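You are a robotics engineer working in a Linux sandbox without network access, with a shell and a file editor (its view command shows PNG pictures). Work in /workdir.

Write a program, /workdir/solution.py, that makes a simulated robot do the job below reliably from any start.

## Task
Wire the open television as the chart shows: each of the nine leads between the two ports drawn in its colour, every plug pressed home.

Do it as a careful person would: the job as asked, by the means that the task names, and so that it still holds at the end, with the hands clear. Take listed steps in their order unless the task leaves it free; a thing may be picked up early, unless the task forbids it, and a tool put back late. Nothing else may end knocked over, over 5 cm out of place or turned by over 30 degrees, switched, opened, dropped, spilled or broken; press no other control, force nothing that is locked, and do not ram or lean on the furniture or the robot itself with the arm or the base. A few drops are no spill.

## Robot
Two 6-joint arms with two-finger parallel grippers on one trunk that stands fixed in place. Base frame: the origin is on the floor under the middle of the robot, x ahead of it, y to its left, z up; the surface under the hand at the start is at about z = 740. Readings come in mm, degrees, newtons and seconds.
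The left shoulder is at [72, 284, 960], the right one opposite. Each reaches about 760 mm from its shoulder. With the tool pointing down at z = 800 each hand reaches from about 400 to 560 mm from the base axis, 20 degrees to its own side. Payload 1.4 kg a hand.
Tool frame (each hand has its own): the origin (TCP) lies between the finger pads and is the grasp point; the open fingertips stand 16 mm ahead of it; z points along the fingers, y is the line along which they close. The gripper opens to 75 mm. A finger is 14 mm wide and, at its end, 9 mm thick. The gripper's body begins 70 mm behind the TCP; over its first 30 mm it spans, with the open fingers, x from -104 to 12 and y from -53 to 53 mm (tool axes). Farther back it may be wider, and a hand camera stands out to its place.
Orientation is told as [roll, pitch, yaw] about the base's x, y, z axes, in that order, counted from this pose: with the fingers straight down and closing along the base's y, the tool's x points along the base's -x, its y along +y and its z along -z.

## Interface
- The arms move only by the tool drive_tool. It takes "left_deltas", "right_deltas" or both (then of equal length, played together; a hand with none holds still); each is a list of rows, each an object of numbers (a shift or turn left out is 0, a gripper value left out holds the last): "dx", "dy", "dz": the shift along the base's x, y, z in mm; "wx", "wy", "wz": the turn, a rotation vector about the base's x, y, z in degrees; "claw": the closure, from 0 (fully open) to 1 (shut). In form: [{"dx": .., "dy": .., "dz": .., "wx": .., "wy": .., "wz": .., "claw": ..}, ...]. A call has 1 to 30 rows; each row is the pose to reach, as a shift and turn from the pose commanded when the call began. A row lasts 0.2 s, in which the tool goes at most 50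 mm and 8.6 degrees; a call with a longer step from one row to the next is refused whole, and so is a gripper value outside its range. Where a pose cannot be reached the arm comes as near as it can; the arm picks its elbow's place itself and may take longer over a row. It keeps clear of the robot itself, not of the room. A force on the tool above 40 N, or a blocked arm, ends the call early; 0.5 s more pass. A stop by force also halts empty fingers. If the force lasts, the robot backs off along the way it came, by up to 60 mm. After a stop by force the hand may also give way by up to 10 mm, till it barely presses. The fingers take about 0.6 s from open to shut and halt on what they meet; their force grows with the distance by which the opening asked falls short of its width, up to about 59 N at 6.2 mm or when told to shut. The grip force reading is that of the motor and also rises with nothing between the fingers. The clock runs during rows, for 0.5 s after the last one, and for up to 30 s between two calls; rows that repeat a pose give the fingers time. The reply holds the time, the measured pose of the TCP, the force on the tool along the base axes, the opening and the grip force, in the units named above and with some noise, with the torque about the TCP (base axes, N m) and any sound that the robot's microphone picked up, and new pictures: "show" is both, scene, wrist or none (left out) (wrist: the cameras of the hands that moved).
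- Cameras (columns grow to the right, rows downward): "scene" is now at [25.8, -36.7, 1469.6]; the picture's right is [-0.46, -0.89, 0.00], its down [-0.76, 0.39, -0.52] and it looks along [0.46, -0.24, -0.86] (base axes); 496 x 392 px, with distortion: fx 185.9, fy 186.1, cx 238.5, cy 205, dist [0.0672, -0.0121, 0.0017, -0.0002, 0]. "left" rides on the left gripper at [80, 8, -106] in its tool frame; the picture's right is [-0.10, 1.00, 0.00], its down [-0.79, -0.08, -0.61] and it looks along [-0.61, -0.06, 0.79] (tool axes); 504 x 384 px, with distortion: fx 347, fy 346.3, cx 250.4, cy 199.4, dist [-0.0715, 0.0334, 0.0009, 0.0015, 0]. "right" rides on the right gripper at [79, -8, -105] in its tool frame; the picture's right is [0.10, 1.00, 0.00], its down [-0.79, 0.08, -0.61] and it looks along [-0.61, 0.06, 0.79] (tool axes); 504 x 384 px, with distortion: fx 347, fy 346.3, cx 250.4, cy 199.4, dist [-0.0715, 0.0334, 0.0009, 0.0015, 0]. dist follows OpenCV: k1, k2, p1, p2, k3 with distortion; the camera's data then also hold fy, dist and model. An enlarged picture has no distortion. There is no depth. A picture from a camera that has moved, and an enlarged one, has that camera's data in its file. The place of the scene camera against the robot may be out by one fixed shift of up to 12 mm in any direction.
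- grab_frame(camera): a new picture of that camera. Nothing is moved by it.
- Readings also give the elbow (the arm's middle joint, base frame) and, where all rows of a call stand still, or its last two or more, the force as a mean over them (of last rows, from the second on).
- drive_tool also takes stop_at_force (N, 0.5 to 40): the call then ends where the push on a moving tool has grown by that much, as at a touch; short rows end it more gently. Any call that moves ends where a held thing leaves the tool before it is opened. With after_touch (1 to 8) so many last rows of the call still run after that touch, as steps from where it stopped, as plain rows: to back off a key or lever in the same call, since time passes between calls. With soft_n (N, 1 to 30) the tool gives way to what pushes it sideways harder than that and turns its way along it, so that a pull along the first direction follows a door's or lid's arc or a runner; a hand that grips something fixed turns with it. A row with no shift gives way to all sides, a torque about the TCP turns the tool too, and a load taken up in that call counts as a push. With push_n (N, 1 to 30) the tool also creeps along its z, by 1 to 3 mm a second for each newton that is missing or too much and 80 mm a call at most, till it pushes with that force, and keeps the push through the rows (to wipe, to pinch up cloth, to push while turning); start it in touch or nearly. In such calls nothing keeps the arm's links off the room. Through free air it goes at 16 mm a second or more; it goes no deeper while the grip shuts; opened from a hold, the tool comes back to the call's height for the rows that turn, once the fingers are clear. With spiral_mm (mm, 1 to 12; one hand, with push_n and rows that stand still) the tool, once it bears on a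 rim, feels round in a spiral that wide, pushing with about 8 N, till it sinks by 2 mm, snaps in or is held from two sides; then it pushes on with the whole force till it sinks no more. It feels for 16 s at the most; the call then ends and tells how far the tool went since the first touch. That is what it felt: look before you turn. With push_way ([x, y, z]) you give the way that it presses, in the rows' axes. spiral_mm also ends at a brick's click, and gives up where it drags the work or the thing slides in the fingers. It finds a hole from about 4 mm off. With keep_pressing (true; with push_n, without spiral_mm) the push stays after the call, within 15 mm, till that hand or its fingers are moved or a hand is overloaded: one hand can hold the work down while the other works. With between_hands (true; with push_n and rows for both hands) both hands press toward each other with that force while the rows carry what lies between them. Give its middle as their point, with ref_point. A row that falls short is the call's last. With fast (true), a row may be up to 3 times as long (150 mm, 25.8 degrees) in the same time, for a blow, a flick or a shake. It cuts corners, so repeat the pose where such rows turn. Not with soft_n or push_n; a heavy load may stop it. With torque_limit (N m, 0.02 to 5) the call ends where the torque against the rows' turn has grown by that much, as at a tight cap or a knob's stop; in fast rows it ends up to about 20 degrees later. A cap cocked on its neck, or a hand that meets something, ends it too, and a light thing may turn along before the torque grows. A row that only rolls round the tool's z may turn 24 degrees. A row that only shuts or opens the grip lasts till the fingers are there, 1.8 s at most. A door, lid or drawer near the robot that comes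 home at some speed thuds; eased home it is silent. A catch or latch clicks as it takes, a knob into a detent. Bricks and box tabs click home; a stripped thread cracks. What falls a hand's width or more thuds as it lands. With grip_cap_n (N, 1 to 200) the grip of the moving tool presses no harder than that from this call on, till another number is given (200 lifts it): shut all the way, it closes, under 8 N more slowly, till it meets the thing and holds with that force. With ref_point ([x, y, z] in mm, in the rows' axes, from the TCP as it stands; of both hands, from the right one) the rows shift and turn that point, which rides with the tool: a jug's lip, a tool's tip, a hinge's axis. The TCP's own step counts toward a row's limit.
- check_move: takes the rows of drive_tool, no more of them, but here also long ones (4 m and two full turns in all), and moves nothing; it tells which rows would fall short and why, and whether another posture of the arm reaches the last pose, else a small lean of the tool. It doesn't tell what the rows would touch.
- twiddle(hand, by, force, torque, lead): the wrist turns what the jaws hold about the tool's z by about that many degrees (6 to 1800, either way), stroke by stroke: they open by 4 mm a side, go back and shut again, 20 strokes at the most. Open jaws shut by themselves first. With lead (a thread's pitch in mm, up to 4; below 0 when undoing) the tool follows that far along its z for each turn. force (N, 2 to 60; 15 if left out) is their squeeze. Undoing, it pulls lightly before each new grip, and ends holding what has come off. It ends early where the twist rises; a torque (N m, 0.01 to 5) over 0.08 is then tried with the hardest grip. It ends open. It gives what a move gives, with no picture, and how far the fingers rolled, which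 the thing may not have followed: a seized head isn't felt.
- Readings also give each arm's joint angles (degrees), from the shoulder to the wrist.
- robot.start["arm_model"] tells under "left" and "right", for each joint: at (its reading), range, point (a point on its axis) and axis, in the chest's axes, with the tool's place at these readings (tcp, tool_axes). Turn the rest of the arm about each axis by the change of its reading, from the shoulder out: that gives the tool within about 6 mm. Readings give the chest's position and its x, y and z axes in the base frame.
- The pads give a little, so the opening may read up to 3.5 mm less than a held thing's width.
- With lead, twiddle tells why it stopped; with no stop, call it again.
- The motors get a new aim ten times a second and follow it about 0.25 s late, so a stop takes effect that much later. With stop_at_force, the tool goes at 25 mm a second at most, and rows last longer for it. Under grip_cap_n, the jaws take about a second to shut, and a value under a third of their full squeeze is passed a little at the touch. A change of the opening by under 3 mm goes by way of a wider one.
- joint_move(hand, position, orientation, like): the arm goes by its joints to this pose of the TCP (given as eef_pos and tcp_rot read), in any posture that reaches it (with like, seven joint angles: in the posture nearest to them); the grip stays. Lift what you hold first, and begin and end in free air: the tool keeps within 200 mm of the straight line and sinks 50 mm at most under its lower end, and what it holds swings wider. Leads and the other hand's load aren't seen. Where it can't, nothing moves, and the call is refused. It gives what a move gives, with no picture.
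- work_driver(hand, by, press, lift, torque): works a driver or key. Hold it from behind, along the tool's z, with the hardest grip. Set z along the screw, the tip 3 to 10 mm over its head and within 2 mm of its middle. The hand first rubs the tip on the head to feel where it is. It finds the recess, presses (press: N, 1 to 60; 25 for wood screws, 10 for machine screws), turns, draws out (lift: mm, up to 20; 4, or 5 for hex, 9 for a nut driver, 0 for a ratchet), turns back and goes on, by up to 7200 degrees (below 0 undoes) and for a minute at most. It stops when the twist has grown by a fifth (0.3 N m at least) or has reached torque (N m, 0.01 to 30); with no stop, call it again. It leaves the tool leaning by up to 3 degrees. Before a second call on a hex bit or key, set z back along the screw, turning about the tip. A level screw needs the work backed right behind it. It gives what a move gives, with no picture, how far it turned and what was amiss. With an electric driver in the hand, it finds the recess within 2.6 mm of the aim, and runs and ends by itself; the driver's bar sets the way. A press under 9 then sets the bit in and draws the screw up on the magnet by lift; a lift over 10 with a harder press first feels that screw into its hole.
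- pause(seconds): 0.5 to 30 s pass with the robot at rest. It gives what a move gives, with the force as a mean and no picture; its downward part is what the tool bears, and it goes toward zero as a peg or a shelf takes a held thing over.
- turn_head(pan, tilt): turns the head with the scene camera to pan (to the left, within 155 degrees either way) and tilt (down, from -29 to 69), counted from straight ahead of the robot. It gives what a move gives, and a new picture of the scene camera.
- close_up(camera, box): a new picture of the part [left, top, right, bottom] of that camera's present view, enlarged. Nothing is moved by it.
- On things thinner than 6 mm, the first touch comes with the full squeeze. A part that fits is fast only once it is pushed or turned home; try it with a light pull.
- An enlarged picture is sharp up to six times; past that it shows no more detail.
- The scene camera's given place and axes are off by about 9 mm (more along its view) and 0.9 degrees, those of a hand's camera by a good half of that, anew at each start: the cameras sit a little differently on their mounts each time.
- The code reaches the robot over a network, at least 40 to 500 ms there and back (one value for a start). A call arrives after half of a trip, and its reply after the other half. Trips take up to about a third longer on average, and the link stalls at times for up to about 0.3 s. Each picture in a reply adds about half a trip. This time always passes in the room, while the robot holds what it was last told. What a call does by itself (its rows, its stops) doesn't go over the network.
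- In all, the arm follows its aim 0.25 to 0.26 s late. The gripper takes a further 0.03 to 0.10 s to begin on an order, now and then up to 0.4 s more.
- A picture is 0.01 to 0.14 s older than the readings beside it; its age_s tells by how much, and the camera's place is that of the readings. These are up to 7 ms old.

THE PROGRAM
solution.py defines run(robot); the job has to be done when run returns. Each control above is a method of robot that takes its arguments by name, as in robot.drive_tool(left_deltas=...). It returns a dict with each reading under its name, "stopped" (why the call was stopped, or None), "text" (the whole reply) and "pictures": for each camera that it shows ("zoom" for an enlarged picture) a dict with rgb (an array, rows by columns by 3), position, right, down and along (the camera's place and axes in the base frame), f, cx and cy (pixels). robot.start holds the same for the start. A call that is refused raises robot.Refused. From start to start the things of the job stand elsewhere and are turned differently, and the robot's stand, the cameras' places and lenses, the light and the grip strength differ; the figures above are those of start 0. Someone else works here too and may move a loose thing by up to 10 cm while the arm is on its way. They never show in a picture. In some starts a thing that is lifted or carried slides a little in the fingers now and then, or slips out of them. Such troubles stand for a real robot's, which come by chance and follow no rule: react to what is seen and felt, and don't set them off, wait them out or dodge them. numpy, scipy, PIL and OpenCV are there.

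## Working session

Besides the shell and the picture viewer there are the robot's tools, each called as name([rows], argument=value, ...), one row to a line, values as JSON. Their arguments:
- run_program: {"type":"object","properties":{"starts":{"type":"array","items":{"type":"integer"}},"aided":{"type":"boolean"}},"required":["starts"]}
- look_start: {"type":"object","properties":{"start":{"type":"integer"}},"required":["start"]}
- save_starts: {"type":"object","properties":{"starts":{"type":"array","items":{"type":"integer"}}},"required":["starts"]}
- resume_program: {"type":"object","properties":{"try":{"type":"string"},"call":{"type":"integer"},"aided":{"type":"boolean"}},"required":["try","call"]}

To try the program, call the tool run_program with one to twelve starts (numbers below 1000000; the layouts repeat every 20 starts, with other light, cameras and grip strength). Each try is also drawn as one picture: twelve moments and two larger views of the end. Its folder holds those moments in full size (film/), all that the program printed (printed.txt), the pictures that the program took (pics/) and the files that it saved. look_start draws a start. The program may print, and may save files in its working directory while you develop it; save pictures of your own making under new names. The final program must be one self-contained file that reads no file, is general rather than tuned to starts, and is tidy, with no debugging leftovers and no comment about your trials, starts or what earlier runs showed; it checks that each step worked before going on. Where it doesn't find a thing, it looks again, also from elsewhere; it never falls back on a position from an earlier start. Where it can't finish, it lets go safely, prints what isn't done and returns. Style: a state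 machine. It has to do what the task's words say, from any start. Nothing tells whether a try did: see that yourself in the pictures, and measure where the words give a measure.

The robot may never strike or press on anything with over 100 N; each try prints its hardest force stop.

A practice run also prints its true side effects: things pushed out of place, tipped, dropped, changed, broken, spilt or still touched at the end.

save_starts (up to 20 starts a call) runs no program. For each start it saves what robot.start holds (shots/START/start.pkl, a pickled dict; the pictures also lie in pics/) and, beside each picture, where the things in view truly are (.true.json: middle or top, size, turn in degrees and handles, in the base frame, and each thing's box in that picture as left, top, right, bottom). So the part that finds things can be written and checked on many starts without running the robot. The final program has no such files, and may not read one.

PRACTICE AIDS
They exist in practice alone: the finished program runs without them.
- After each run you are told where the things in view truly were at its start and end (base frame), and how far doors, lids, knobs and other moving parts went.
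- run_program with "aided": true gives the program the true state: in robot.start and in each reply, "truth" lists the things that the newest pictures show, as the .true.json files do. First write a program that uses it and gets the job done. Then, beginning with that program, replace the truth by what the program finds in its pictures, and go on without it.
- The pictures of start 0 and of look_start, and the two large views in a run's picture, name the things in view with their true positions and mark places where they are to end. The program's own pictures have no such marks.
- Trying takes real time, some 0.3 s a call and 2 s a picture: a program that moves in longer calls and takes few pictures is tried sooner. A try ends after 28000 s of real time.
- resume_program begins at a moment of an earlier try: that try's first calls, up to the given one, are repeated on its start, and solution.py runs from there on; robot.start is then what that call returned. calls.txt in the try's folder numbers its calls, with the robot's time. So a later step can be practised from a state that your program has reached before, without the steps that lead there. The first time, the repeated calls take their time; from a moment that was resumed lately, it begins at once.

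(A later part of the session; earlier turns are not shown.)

View /workdir/dev/a.png

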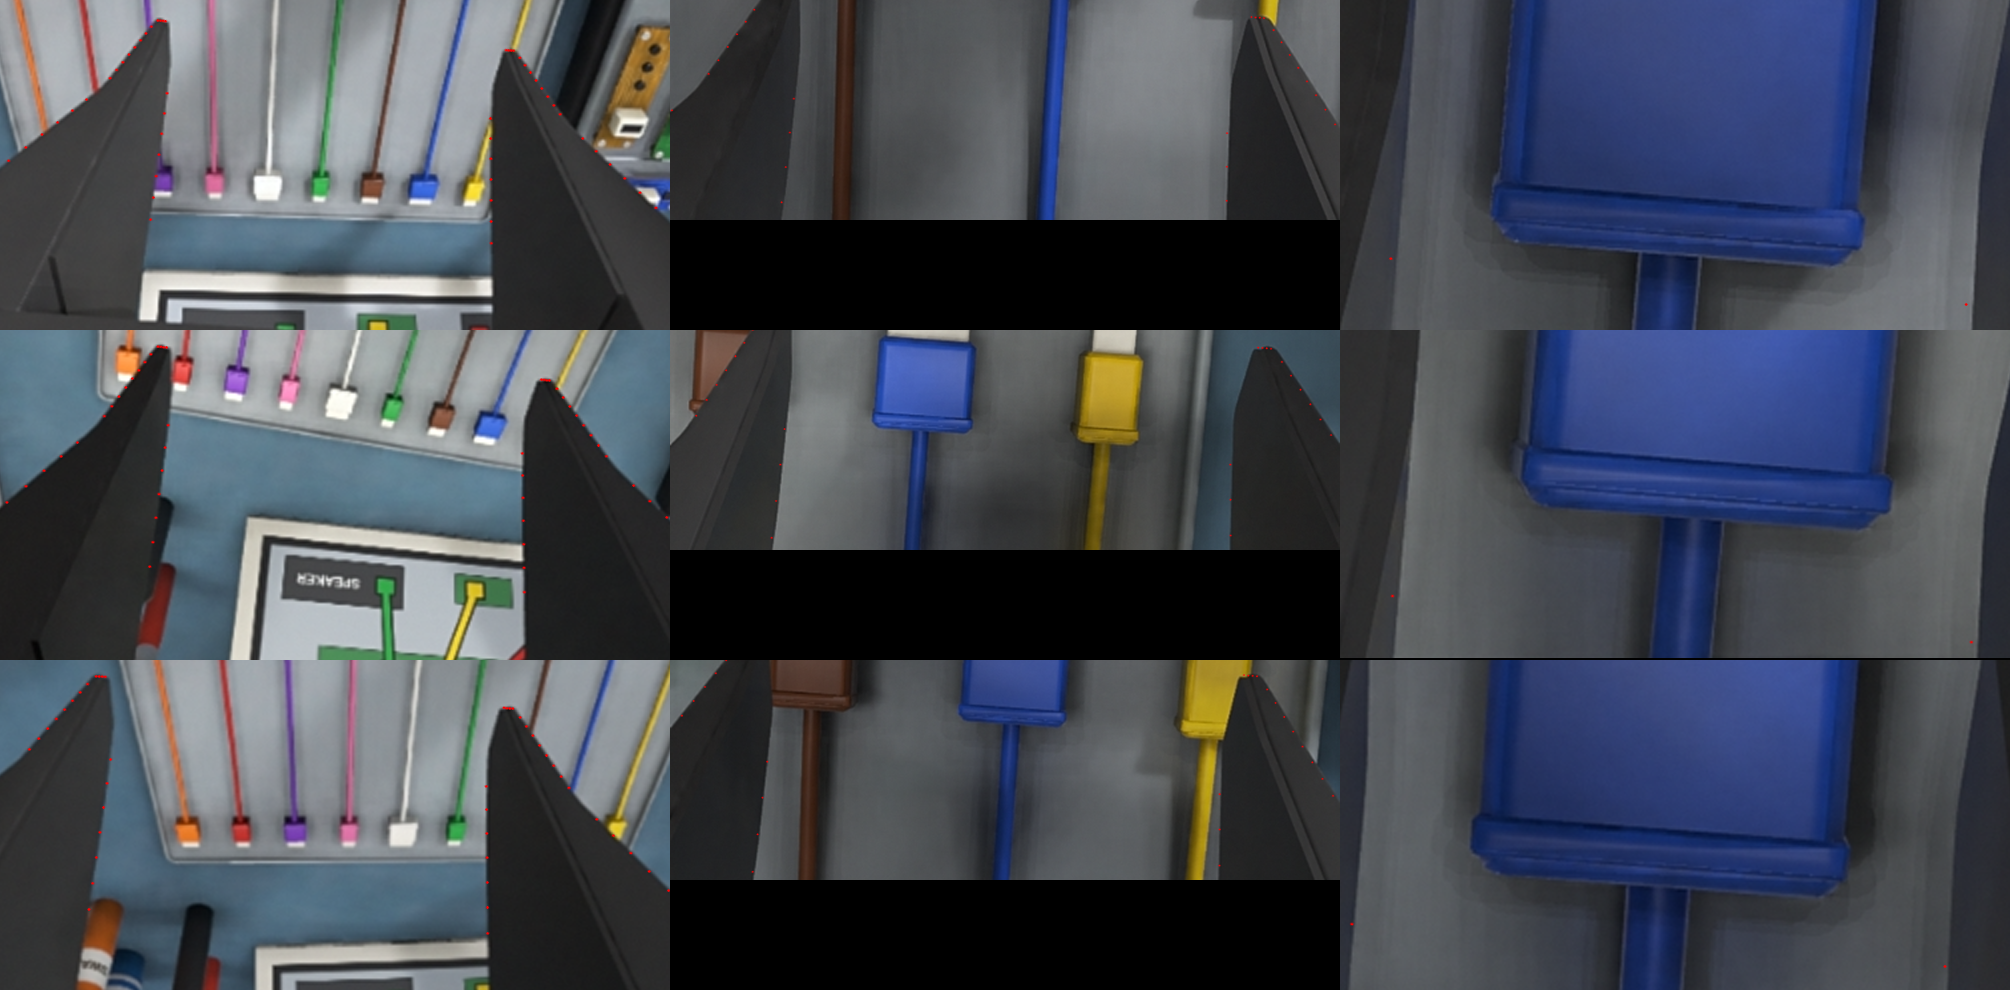

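```bash
cd /workdir; for s in 0 2; do grep -B3 -A2 "borne" runs/030_start$s/log.txt | grep -E "#|borne" | cut -c1-110; done | head -48; head -c 900 runs/030_start2/calls.txt; ls runs/030_start2/film
```

```text
  #10 r t=20 n=11 [  30.  -183.4  -14.4    0.1   32.    -0.1] F [-1.   0.  -0.4] w 27.0 0.0 
  #11 r t=23 n=7 [  30.4 -183.2  -21.    -0.2   32.1   -0.2] F [-1.5 -0.5  3.1] w 26.7 0.0 
   borne 3 6.1368234899647405
  #12 r t=24 n=4 [  29.9 -182.9  -20.9   -0.    31.9   -0.1] F [-0.6 -1.3 -0.3] w 27.0 0.2 
  #13 r t=26 n=1 [  29.6 -182.9  -20.8   -0.    32.    -0. ] F [-1.9 -1.   1.4] w 17.3 5.8 
  #57 r t=92 n=11 [  27.5 -147.2  -18.9    0.1   32.1    0.2] F [2.4 0.  0. ] w 19.6 0.0 
  #58 r t=95 n=11 [  27.6 -148.1  -19.5    0.2   32.     0. ] F [-0.8 -0.5  2.3] w 19.6 0.0 
  #59 r t=97 n=7 [  27.6 -147.4  -20.1    0.3   33.2    0.1] F [ 1.2 -0.4  7.5] w 19.6 0.0 
   borne 3 14.745462319394619
  #60 r t=99 n=4 [  26.5 -148.4  -18.9    0.1   32.9   -0.1] F [-2.9 -0.8  3.5] w 19.6 0.0 
  #61 r t=100 n=1 [  28.3 -148.1  -21.7   -0.1   32.3    0.2] F [0.2 1.  0.2] w 11.0 2.4 
  #105 r t=163 n=11 [  25.9 -253.6  -14.5   -0.1   31.9    0.2] F [-0.9  0.7 -0.2] w 19.7 0.1 
  #106 r t=165 n=7 [  25.3 -254.   -20.8   -0.1   32.5    0.3] F [-1.   0.7  3.9] w 19.7 0.0 
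   borne 3 7.724677623982416
  #107 r t=167 n=4 [  24.5 -253.8  -20.4    0.    32.5    0.3] F [0.1 0.4 0.3] w 19.7 0.1 
  #108 r t=168 n=1 [  25.5 -254.   -20.6    0.1   32.3    0.2] F [1.2 0.9 0. ] w 9.9 24.2 
  #143 r t=222 n=11 [ 232.8 -220.6  -16.2   -0.9  -39.9   -2.7] F [0.6 0.1 0.7] w 22.7 0.0 
  #144 r t=224 n=7 [ 234.  -222.   -25.4   -0.7  -40.5   -2.8] F [ 1.8  0.5 -0.7] w 22.7 0.1 
   borne 3 3.5655958329714394
  #145 r t=225 n=4 [ 233.1 -221.4  -25.2   -0.8  -40.2   -2.9] F [1.  0.7 0.3] w 22.7 0.0 
  #146 r t=226 n=1 [ 233.1 -221.5  -25.2   -0.9  -40.2   -3. ] F [0.8 0.  1.2] w 13.8 1.5 
  #10 r t=21 n=11 [ -39.2 -229.8  -29.2    2.6   31.8   -8.5] F [-2.5 -0.2  0.6] w 26.8 0.1 
  #11 r t=23 n=7 [ -38.9 -229.3  -30.1    2.1   32.8   -8.8] F [3.  0.3 4.9] w 26.9 0.1 
   borne 3 12.745555409933786
  #12 r t=25 n=4 [ -41.2 -228.7  -29.     2.    32.7   -8.6] F [-0.1  0.6  0.5] w 26.9 0.5 
  #13 r t=26 n=1 [ -41.  -228.3  -28.9    2.2   32.4   -8.4] F [-0.7  0.9 -0.1] w 17.7 3.5 
  #56 r t=90 n=11 [ -33.7 -207.3  -57.7    1.6   31.8   -5.3] F [ 1.7  0.3 -0.9] w 20.6 0.0 
  #57 r t=93 n=7 [ -33.5 -206.7  -58.8    1.2   32.9   -5.5] F [3.6 0.8 5.3] w 20.6 0.0 
   borne 3 11.934100626373379
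  #58 r t=94 n=4 [ -36.5 -208.2  -58.     1.1   33.    -5.5] F [ 1.6  0.4 -0.6] w 20.6 0.1 
  #59 r t=96 n=1 [ -36.1 -206.9  -58.2    1.2   32.6   -5.1] F [0.2 0.3 1.8] w 10.6 5.7 
  #100 r t=163 n=11 [ -69.6 -308.4  -53.     2.4   32.    -8.7] F [-0.9 -0.6  0.1] w 20.0 0.1 
  #101 r t=165 n=7 [ -67.  -309.4  -55.1    2.4   32.4   -8.7] F [ 1.1 -1.   6.2] w 19.9 0.1 
   borne 3 11.47751531389406
  #102 r t=166 n=4 [ -71.5 -308.1  -53.5    2.6   33.    -8.7] F [ 0.2 -0.6 -0.4] w 20.0 0.1 
  #103 r t=168 n=1 [ -70.7 -308.8  -53.8    2.3   32.4   -8.6] F [ 2.  -0.3 -0.2] w 9.8 17.2 
  #144 r t=234 n=11 [ 161.2 -293.5   -9.6   -3.6  -39.7  -10.1] F [ 0.4  0.1 -1.1] w 23.3 0.2 
  #145 r t=236 n=7 [ 164.2 -294.4  -17.7   -3.6  -40.6  -10.1] F [-0.2 -0.2  1.2] w 23.3 0.0 
   borne 3 4.272299103237856
  #146 r t=238 n=4 [ 163.1 -294.8  -17.5   -3.7  -40.3  -10.1] F [-1.   0.1  0.6] w 23.3 0.1 
  #147 r t=239 n=1 [ 162.4 -294.4  -17.8   -3.6  -39.9   -9.9] F [-0.2 -0.2 -0.1] w 13.7 2.9 
1 5.5 s drive_tool
2 6.9 s turn_head
3 7.2 s grab_frame
4 10.6 s drive_tool
5 10.8 s grab_frame
6 13.3 s drive_tool
7 13.4 s close_up
8 17.6 s drive_tool
9 17.7 s close_up
10 21.2 s drive_tool
11 23.3 s drive_tool
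12 24.8 s drive_tool
13 26.2 s drive_tool
14 26.4 s close_up
15 33.3 s drive_tool
16 34.6 s drive_tool
17 40.3 s drive_tool
18 40.5 s grab_frame
19 40.8 s close_up
20 41.8 s drive_tool
21 42.0 s grab_frame
22 45.0 s drive_tool
23 45.2 s grab_frame
24 48.2 s drive_tool
25 48.3 s grab_frame
26 48.6 s close_up
27 53.2 s drive_tool
28 53.3 s grab_frame
29 53.6 s close_up
30 55.4 s drive_tool
31 55.5 s grab_frame
32 57.4 s drive_tool
33 57.5 s grab_frame
34 59.3 s drive_tool
35 59.5 s grab_frame
36 59.8 s close_up
37 63.1 s drive_tool
38 63.3 s grab_frame
39 63.6 s close_up
40 65.0 s drive_tool
41 66.9 s drive_tool
42 68.8 s drive_tool
43 70.6 s drive_tool
44 72.3 s drive_tool
45 7300_0s.png
01_7s.png
02_33s.png
03_53s.png
04_71s.png
05_91s.png
06_115s.png
07_137s.png
08_165s.png
09_201s.png
10_250s.png
11_290s.png
```

```bash
cd /workdir; cat > solution.py <<'E'
import numpy as np
def run(robot):
    def s(r): print(r['right_eef_pos'],r['right_tcp_rot'],r['right_force'],r['right_torque'])
    s(robot.start)
    for k in range(3):
        s(robot.drive_tool(right_deltas=[dict(dz=-3),dict(dz=-6),dict(dz=-8),dict(dz=-8),dict(dz=-8)]))
    robot.turn_head(pan=-45,tilt=62)
    robot.grab_frame(camera='scene')
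    robot.close_up(camera='scene',box=[170,140,330,266])
    robot.grab_frame(camera='right')
E
```

```text
(no output)
```

resume_program(try="030_start2", call=12)

```text
start 2: the program ran to its end; ended at 32 s after 7 calls; force stops 0; side effects: tw tray is still touched; picture: runs/031_start2/film.png
truly, at the start (base frame, mm): yellow lead middle [391.0, -218.0, 746.0]; yellow plug middle [278.0, -211.0, 748.0], turned -94.0 degrees; yellow plug middle [504.0, -226.0, 748.0], turned -94.0 degrees; blue lead middle [389.0, -253.0, 746.0]; blue plug middle [276.0, -246.0, 748.0], turned -94.0 degrees; blue plug middle [501.0, -261.0, 748.0], turned -94.0 degrees; brown lead middle [386.0, -288.0, 746.0]; brown plug middle [274.0, -280.0, 748.0], turned -94.0 degrees; brown plug middle [499.0, -296.0, 748.0], turned -94.0 degrees; green lead middle [384.0, -323.0, 746.0]; green plug middle [271.0, -315.0, 748.0], turned -94.0 degrees; green plug middle [497.0, -331.0, 748.0], turned -94.0 degrees; white lead middle [382.0, -358.0, 746.0]; white plug middle [269.0, -350.0, 748.0], turned -94.0 degrees; white plug middle [494.0, -366.0, 748.0], turned -94.0 degrees; pink lead middle [379.0, -393.0, 746.0]
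truly, at the end (base frame, mm): yellow lead middle [391.0, -218.0, 746.0]; yellow plug middle [278.0, -211.0, 748.0], turned -94.0 degrees; yellow plug middle [504.0, -226.0, 748.0], turned -94.0 degrees; blue lead middle [389.0, -253.0, 746.0]; blue plug middle [276.0, -246.0, 748.0], turned -94.0 degrees; blue plug middle [501.0, -261.0, 748.0], turned -94.0 degrees; brown lead middle [386.0, -288.0, 746.0]; brown plug middle [273.0, -281.0, 748.0], turned -94.0 degrees; brown plug middle [499.0, -296.0, 748.0], turned -94.0 degrees; green lead middle [384.0, -323.0, 746.0]; green plug middle [271.0, -315.0, 748.0], turned -94.0 degrees; green plug middle [497.0, -331.0, 748.0], turned -94.0 degrees; white lead middle [382.0, -358.0, 746.0]; white plug middle [269.0, -350.0, 748.0], turned -94.0 degrees; white plug middle [494.0, -366.0, 748.0], turned -94.0 degrees; pink lead middle [379.0, -393.0, 746.0]
[281.0, -245.1, 758.3] [2.2, 29.9, -5.3] [4.3, -1.1, -1.8] [-0.02, 0.04, 0.01]
[281.1, -245.7, 757.3] [2.2, 29.9, -5.3] [-0.5, -1.0, 3.7] [-0.06, -0.1, -0.03]
[281.2, -246.5, 756.6] [2.0, 30.5, -5.5] [0.4, -1.3, 7.5] [-0.18, -0.19, 0.05]
[281.4, -245.7, 756.0] [1.9, 31.1, -5.5] [1.2, 0.3, 10.4] [-0.25, -0.26, 0.06]
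```

```bash
cd /workdir/dev; ls -la; wc -l p*.py e*.py; cat mk.sh; cat p0_dbg.py p1_geom.py
```

```text
total 25748
drwxr-xr-x 2 agent agent     4096 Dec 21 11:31 .
drwxr-xr-x 7 agent agent     4096 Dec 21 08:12 ..
-rw-r--r-- 1 agent agent  1450776 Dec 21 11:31 a.png
-rw-r--r-- 1 agent agent      564 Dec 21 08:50 all.py
-rw-r--r-- 1 agent agent   935136 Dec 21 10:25 b.png
-rw-r--r-- 1 agent agent  6960670 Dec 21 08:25 ba0.pkl
-rw-r--r-- 1 agent agent     2890 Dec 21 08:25 ba0.py
-rw-r--r-- 1 agent agent 11035071 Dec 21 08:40 ba1.pkl
-rw-r--r-- 1 agent agent     3200 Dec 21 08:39 ba1.py
-rw-r--r-- 1 agent agent      659 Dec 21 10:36 boxes.py
-rw-r--r-- 1 agent agent      163 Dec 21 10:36 boxes.txt
-rw-r--r-- 1 agent agent     1006 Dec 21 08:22 dv.py
-rw-r--r-- 1 agent agent      660 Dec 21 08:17 e1.py
-rw-r--r-- 1 agent agent      633 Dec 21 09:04 e10.py
-rw-r--r-- 1 agent agent      836 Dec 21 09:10 e11.py
-rw-r--r-- 1 agent agent      822 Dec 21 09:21 e12.py
-rw-r--r-- 1 agent agent      533 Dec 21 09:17 e13.py
-rw-r--r-- 1 agent agent     1022 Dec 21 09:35 e14.py
-rw-r--r-- 1 agent agent     1787 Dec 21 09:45 e15.py
-rw-r--r-- 1 agent agent     1199 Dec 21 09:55 e16.py
-rw-r--r-- 1 agent agent      990 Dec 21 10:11 e17.py
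-rw-r--r-- 1 agent agent      743 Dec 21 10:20 e18.py
-rw-r--r-- 1 agent agent     1296 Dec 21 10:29 e19.py
-rw-r--r-- 1 agent agent      999 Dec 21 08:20 e2.py
-rw-r--r-- 1 agent agent     9865 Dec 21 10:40 e20.py
-rw-r--r-- 1 agent agent     2207 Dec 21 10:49 e21.py
-rw-r--r-- 1 agent agent     6373 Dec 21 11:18 e22.py
-rw-r--r-- 1 agent agent      774 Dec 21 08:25 e3.py
-rw-r--r-- 1 agent agent      721 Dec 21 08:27 e4.py
-rw-r--r-- 1 agent agent     1620 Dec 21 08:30 e5.py
-rw-r--r-- 1 agent agent      452 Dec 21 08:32 e6.py
-rw-r--r-- 1 agent agent      989 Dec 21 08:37 e7.py
-rw-r--r-- 1 agent agent      800 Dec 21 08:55 e8.py
-rw-r--r-- 1 agent agent      748 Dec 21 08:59 e9.py
-rw-r--r-- 1 agent agent     4433 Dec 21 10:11 ecommon.py
-rw-r--r-- 1 agent agent     3191 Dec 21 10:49 etools.py
-rw-r--r-- 1 agent agent     2356 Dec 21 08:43 fing.py
-rw-r--r-- 1 agent agent     3076 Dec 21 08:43 fing2.py
-rw-r--r-- 1 agent agent     1728 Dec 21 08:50 fitrect.py
-rw-r--r-- 1 agent agent     1617 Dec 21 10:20 held.py
-rw-r--r-- 1 agent agent      546 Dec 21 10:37 held2.py
-rw-r--r-- 1 agent agent      754 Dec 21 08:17 kin0.py
-rw-r--r-- 1 agent agent     1049 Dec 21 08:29 lay.py
-rw-r--r-- 1 agent agent     6602 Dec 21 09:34 layouts.pkl
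-rwxr-xr-x 1 agent agent      311 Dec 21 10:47 lg.sh
-rw-r--r-- 1 agent agent     4095 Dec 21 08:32 lib.py
-rw-r--r-- 1 agent agent      858 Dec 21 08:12 m.py
-rw-r--r-- 1 agent agent  1523767 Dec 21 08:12 m0.png
-rw-r--r-- 1 agent agent  1530735 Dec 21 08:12 m12.png
-rw-r--r-- 1 agent agent   529994 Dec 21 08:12 m18.png
-rw-r--r-- 1 agent agent  1521283 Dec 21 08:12 m6.png
-rwxr-xr-x 1 agent agent      132 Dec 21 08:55 mk.sh
-rw-r--r-- 1 agent agent      409 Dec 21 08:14 mont.py
-rw-r--r-- 1 agent agent     1087 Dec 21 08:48 ortho.py
-rw-r--r-- 1 agent agent     1255 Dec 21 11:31 ov.py
-rw-r--r-- 1 agent agent     1023 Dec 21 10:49 p0_dbg.py
-rw-r--r-- 1 agent agent     9496 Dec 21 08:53 p1_geom.py
-rw-r--r-- 1 agent agent     4670 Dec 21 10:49 p2_tv.py
-rw-r--r-- 1 agent agent     7279 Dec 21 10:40 p3_plug.py
-rw-r--r-- 1 agent agent     4007 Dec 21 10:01 p4_hand.py
-rw-r--r-- 1 agent agent     8094 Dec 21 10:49 p5_arm.py
-rw-r--r-- 1 agent agent     5305 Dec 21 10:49 p6_work.py
-rw-r--r-- 1 agent agent   546030 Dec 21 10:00 plate.pkl
-rw-r--r-- 1 agent agent      756 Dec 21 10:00 plate.py
-rw-r--r-- 1 agent agent     1223 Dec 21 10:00 plate2.py
-rw-r--r-- 1 agent agent      536 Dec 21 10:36 reach.py
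-rw-r--r-- 1 agent agent     4758 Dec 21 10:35 reg.pkl
-rw-r--r-- 1 agent agent      620 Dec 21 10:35 reg.py
-rw-r--r-- 1 agent agent     2781 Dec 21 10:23 shape.py
-rw-r--r-- 1 agent agent      317 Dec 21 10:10 t.py
-rwxr-xr-x 1 agent agent      840 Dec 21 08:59 v.sh
-rw-r--r-- 1 agent agent      493 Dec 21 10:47 zv.py
   20 p0_dbg.py
  239 p1_geom.py
  102 p2_tv.py
  147 p3_plug.py
   83 p4_hand.py
  170 p5_arm.py
  111 p6_work.py
   16 plate.py
   18 plate2.py
   16 e1.py
   17 e10.py
   23 e11.py
   21 e12.py
   13 e13.py
   23 e14.py
   27 e15.py
   23 e16.py
   16 e17.py
   13 e18.py
   23 e19.py
   19 e2.py
  148 e20.py
   26 e21.py
   93 e22.py
   21 e3.py
   15 e4.py
   26 e5.py
   10 e6.py
   15 e7.py
   21 e8.py
   20 e9.py
   84 ecommon.py
   53 etools.py
 1672 total
#!/bin/bash
cd /workdir/dev; cat p[0-8]_*.py "$@" > ../solution.py; python -c "import ast;ast.parse(open('../solution.py').read())"
import numpy as np
np.set_printoptions(precision=1,suppress=True,linewidth=200)
def show(T): return np.r_[T[:3,3],turn_of(T[:3,:3])].round(1)
def showd(T): return np.r_[T[:3,3],turn_of(T[:3,:3]@DOWN)].round(1)
_LOG=None
def P(*a):
    global _LOG
    if _LOG is None: _LOG=open('log.txt','w')
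    print(*a,file=_LOG,flush=True)
def log(*a):
    if a[0]=='  drive':
        _,arm,n,o,r=a
        extra=[l for l in r['text'].split('\n') if not l.startswith(('left_','right_','chest','head pan','clock','left joints','right joints','Picture','picture')) and l.strip()]
        P(f"  #{getattr(arm.rig,'calls',0)} {arm.name[0]} t={r['clock']:.0f} n={n}",showd(arm.tool()),'F',arm.get('force'),'w',arm.get('grip_width'),arm.get('grip_force'),' | '.join(extra)[:330])
    else: P(*a)
def truth(r,name):
    P('   truth',[(t['centre'],t['yaw'],t.get('tilt')) for t in r.get('truth',[]) if t['name']==name])
COL=[None]
def trace(arm,txt):
    t=held_truth(arm,COL[0]);P('     T',txt,'true',t and t[2],'grip',arm.get('grip_force'))
import cv2
import numpy as np
from scipy.spatial.transform import Rotation

# ---------------------------------------------------------------- geometry
# Poses are 4 x 4 matrices; lengths are in mm and angles in degrees.

UP = np.array([0.0, 0.0, 1.0])


def pose(p=(0, 0, 0), R=None):
    T = np.eye(4)
    T[:3, 3] = p
    if R is not None:
        T[:3, :3] = R
    return T


def turn(vector):
    """The rotation matrix of a rotation vector."""
    return Rotation.from_rotvec(np.radians(vector)).as_matrix()


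def turn_of(R):
    return np.degrees(Rotation.from_matrix(R).as_rotvec())


def rx(a):
    c, s = np.cos(np.radians(a)), np.sin(np.radians(a))
    return np.array([[1, 0, 0], [0, c, -s], [0, s, c]])


def ry(a):
    c, s = np.cos(np.radians(a)), np.sin(np.radians(a))
    return np.array([[c, 0, s], [0, 1, 0], [-s, 0, c]])


def rz(a):
    c, s = np.cos(np.radians(a)), np.sin(np.radians(a))
    return np.array([[c, -s, 0], [s, c, 0], [0, 0, 1]])


def inv(T):
    return pose(-T[:3, :3].T @ T[:3, 3], T[:3, :3].T)


def apply(T, points):
    return np.asarray(points, float) @ T[:3, :3].T + T[:3, 3]


def norm(v):
    return np.linalg.norm(v, axis=-1)


def unit(v):
    v = np.asarray(v, float)
    return v / np.maximum(norm(v), 1e-9)[..., None]


def heading(v):
    return np.degrees(np.arctan2(v[1], v[0]))


def wrap(a):
    return (a + 180) % 360 - 180


def lattice(*axes):
    """All combinations of the given values, one to a row."""
    return np.stack(np.meshgrid(*axes, indexing="ij"), -1).reshape(-1, len(axes)).astype(float)


def span(reach, step):
    return np.arange(-round(reach / step), round(reach / step) + 1) * step


def nudge(x, about):
    """The motion that shifts by x[:3] and turns by x[3:] about a point."""
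    R = turn(x[3:])
    return pose(about - R @ about + x[:3], R)


class Picture:
    """A picture with its camera, whose pose is T."""

    def __init__(self, data):
        self.rgb = np.asarray(data["rgb"])
        self.size = np.array(self.rgb.shape[1::-1])
        axes = np.column_stack([data["right"], data["down"], data["along"]])
        self.T = pose(data["position"], Rotation.from_matrix(axes).as_matrix())
        self.f = np.array([data["f"], data.get("fy", data["f"])], float)
        self.c = np.array([data["cx"], data["cy"]], float)
        self.dist = np.array(data.get("dist", np.zeros(5)), float)
        self.log = np.log(cv2.GaussianBlur(self.rgb.astype(np.float32), (0, 0), 0.7) + 12)
        self.mask = np.zeros(self.rgb.shape[:2], np.uint8)

    @property
    def eye(self):
        return self.T[:3, 3]

    def project(self, points):
        q = (np.asarray(points, float) - self.eye) @ self.T[:3, :3]
        depth = np.maximum(q[..., 2], 1e-3)
        x, y = np.clip(q[..., 0] / depth, -2, 2), np.clip(q[..., 1] / depth, -2, 2)
        if self.dist.any():
            k1, k2, p1, p2, k3 = self.dist
            r = x * x + y * y
            g = 1 + r * (k1 + r * (k2 + r * k3))
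            x, y = x * g + 2 * p1 * x * y + p2 * (r + 2 * x * x), y * g + p1 * (r + 2 * y * y) + 2 * p2 * x * y
        return np.stack([x, y], -1) * self.f + self.c

    def rays(self, pixels):
        xy = (np.asarray(pixels, float).reshape(-1, 2) - self.c) / self.f
        if self.dist.any():
            xy = cv2.undistortPointsIter(xy[:, None], np.eye(3), self.dist, None, None, (3, 30, 1e-8))[:, 0]
        return unit(np.c_[xy, np.ones(len(xy))] @ self.T[:3, :3].T)

    def on_plane(self, pixels, frame, z):
        """Where the pixels' rays meet the level z of a frame, in that frame."""
        eye, rays = apply(inv(frame), self.eye), self.rays(pixels) @ frame[:3, :3]
        return eye + rays * ((z - eye[2]) / np.minimum(rays[:, 2:], -1e-3))

    def inside(self, uv, margin=0):
        return ((uv >= margin) & (uv <= self.size - 1 - margin)).all(-1)

    def hide(self, points, margin=0):
        """Marks what lies behind the convex body of these points as not to be used."""
        hull = cv2.convexHull(np.round(self.project(points)).astype(np.int32))
        cv2.fillConvexPoly(self.mask, hull, 1)
        if margin:
            cv2.polylines(self.mask, [hull], True, 1, 2 * margin)

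    def shows(self, uv, margin=0):
        return self.inside(uv, margin) & (sample(self.mask, uv) == 0)


def sample(image, uv):
    """The image's values at pixels of any array shape."""
    flat = np.asarray(uv, np.float32).reshape(-1, 2)
    count, width = len(flat), 1024
    flat = np.concatenate([flat, np.zeros((-count % width or width, 2), np.float32)]).reshape(-1, width, 2)
    out = cv2.remap(image, flat, None, cv2.INTER_LINEAR, borderMode=cv2.BORDER_REPLICATE)
    return out.reshape(-1, *image.shape[2:])[:count].reshape(uv.shape[:-1] + image.shape[2:])


class Edges:
    """Points on a model's edges: place, tangent, outward direction and the step in log colour from outside to inside."""

    def __init__(self):
        self.rows = []

    def line(self, a, b, out, step, gap, trim=0.0):
        a, b = np.array(a, float), np.array(b, float)
        length = norm(b - a) - 2 * trim
        count = max(int(round(length / gap)), 1)
        for k in range(count):
            along = trim + length * (k + 0.5) / count
            self.rows.append(np.r_[a + unit(b - a) * along, unit(b - a), out, step])

    def rectangle(self, x0, x1, y0, y1, z, step, gap, trim):
        self.line((x0, y0, z), (x0, y1, z), (-1, 0, 0), step, gap, trim)
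        self.line((x1, y0, z), (x1, y1, z), (1, 0, 0), step, gap, trim)
        self.line((x0, y0, z), (x1, y0, z), (0, -1, 0), step, gap, trim)
        self.line((x0, y1, z), (x1, y1, z), (0, 1, 0), step, gap, trim)

    def done(self):
        return np.array(self.rows)


def edge_pixels(pic, T, edges):
    """The pixels of a model's edge points and their outward normals in the picture."""
    P = apply(T, edges[:, :3])
    uv = pic.project(P)
    along = unit(pic.project(P + 0.2 * edges[:, 3:6] @ T[:3, :3].T) - uv)
    normal = along[:, ::-1] * [1, -1]
    outward = pic.project(P + 0.2 * edges[:, 6:9] @ T[:3, :3].T) - uv
    return uv, normal * np.where((normal * outward).sum(1) < 0, -1, 1)[:, None]


def contrast(change, step):
    """How strongly a change of log colour goes the expected way; with a step of zero, any way counts."""
    return np.where(step.any(-1), (change * step).sum(-1), 0.5 * norm(change))


def seek_edges(pic, uv, normal, step, reach):
    """Looks along each normal for the expected colour step. Gives the offset in pixels and the step's strength."""
    offsets = np.arange(-reach - 2, reach + 3.0)
    side = normal[:, None, ::-1] * [1, -1]
    line = uv[:, None] + offsets[None, :, None] * normal[:, None]
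    colours = sum(sample(pic.log, line + k * side) for k in (-1, 0, 1)) / 3
    slope = contrast(colours[:, :-2] - colours[:, 2:], step[:, None])
    near = 1 - 0.5 * (offsets[2:-2] / (reach + 1)) ** 2
    peak = (slope[:, 1:-1] >= slope[:, :-2]) & (slope[:, 1:-1] >= slope[:, 2:])
    best = (np.where(peak, np.sqrt(np.maximum(slope[:, 1:-1], 0)), 0) * near).argmax(1)
    rows = np.arange(len(uv))
    a, b, c = slope[rows, best], slope[rows, best + 1], slope[rows, best + 2]
    fine = np.clip(0.5 * (a - c) / np.minimum(a - 2 * b + c, -1e-6), -0.5, 0.5)
    return offsets[best + 2] + fine, np.where(peak[rows, best], b, 0)


def score_shifts(pic, T, edges, shifts, gap, cap=0.3):
    """How well a model's edges fit the picture at each shift of its pose T, probing a gap of pixels to both sides."""
    normal = edge_pixels(pic, T, edges)[1]
    uv = pic.project(apply(T, edges[:, :3]) + shifts[:, None])
    change = sample(pic.log, uv - gap * normal) - sample(pic.log, uv + gap * normal)
    return (np.clip(contrast(change, edges[:, 9:12]), -cap, cap) * pic.inside(uv)).mean(1) / cap


def fit_edges(pic, T, edges, spread, reaches, about=None, prior=None, floor=0.06):
    """Moves a model's pose T till its edges lie on those of the picture.

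    spread: how far each of the six freedoms (in the model's axes, turns about a point) may be from
    the prior. Gives the pose, the share of the edge points that fit, and each freedom's uncertainty.
    """
    about = edges[:, :3].mean(0) if about is None else np.array(about, float)
    prior = T if prior is None else prior
    spread = np.maximum(np.array(spread, float), 1e-3)
    share, doubt = 0.0, spread
    for reach in reaches:
        uv, normal = edge_pixels(pic, T, edges)
        use = pic.shows(uv, 3)
        if use.sum() < 6:
            return T, 0.0, spread
        uv, normal, part = uv[use], normal[use], edges[use]
        miss, strength = seek_edges(pic, uv, normal, part[:, 9:12], reach)
        moved = [pic.project(apply(T @ nudge(d, about), part[:, :3])) for d in 0.05 * np.eye(6)]
        J = np.stack([((m - uv) * normal).sum(1) / 0.05 for m in moved], 1)
        weight = np.clip(strength / floor - 1, 0, 1)
        away = inv(prior) @ T
        away = np.r_[apply(away, about) - about, turn_of(away[:3, :3])]
        x, noise = np.zeros(6), max(reach / 2.5, 1.0)
        for scale in (2.0, 1.4, 1.0, 0.7, 0.5, 0.5):
            w = weight / (1 + ((miss - J @ x) / (scale * noise)) ** 2) ** 2 / noise ** 2
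            H = J.T @ (J * w[:, None]) + np.diag(spread ** -2.0)
            x = np.linalg.solve(H, J.T @ (w * miss) - away / spread ** 2)
        T = T @ nudge(x, about)
        share = float((weight * (abs(miss - J @ x) < 1.5 * noise)).mean())
        doubt = np.sqrt(np.diag(np.linalg.inv(H)))
    return T, share, doubt
```

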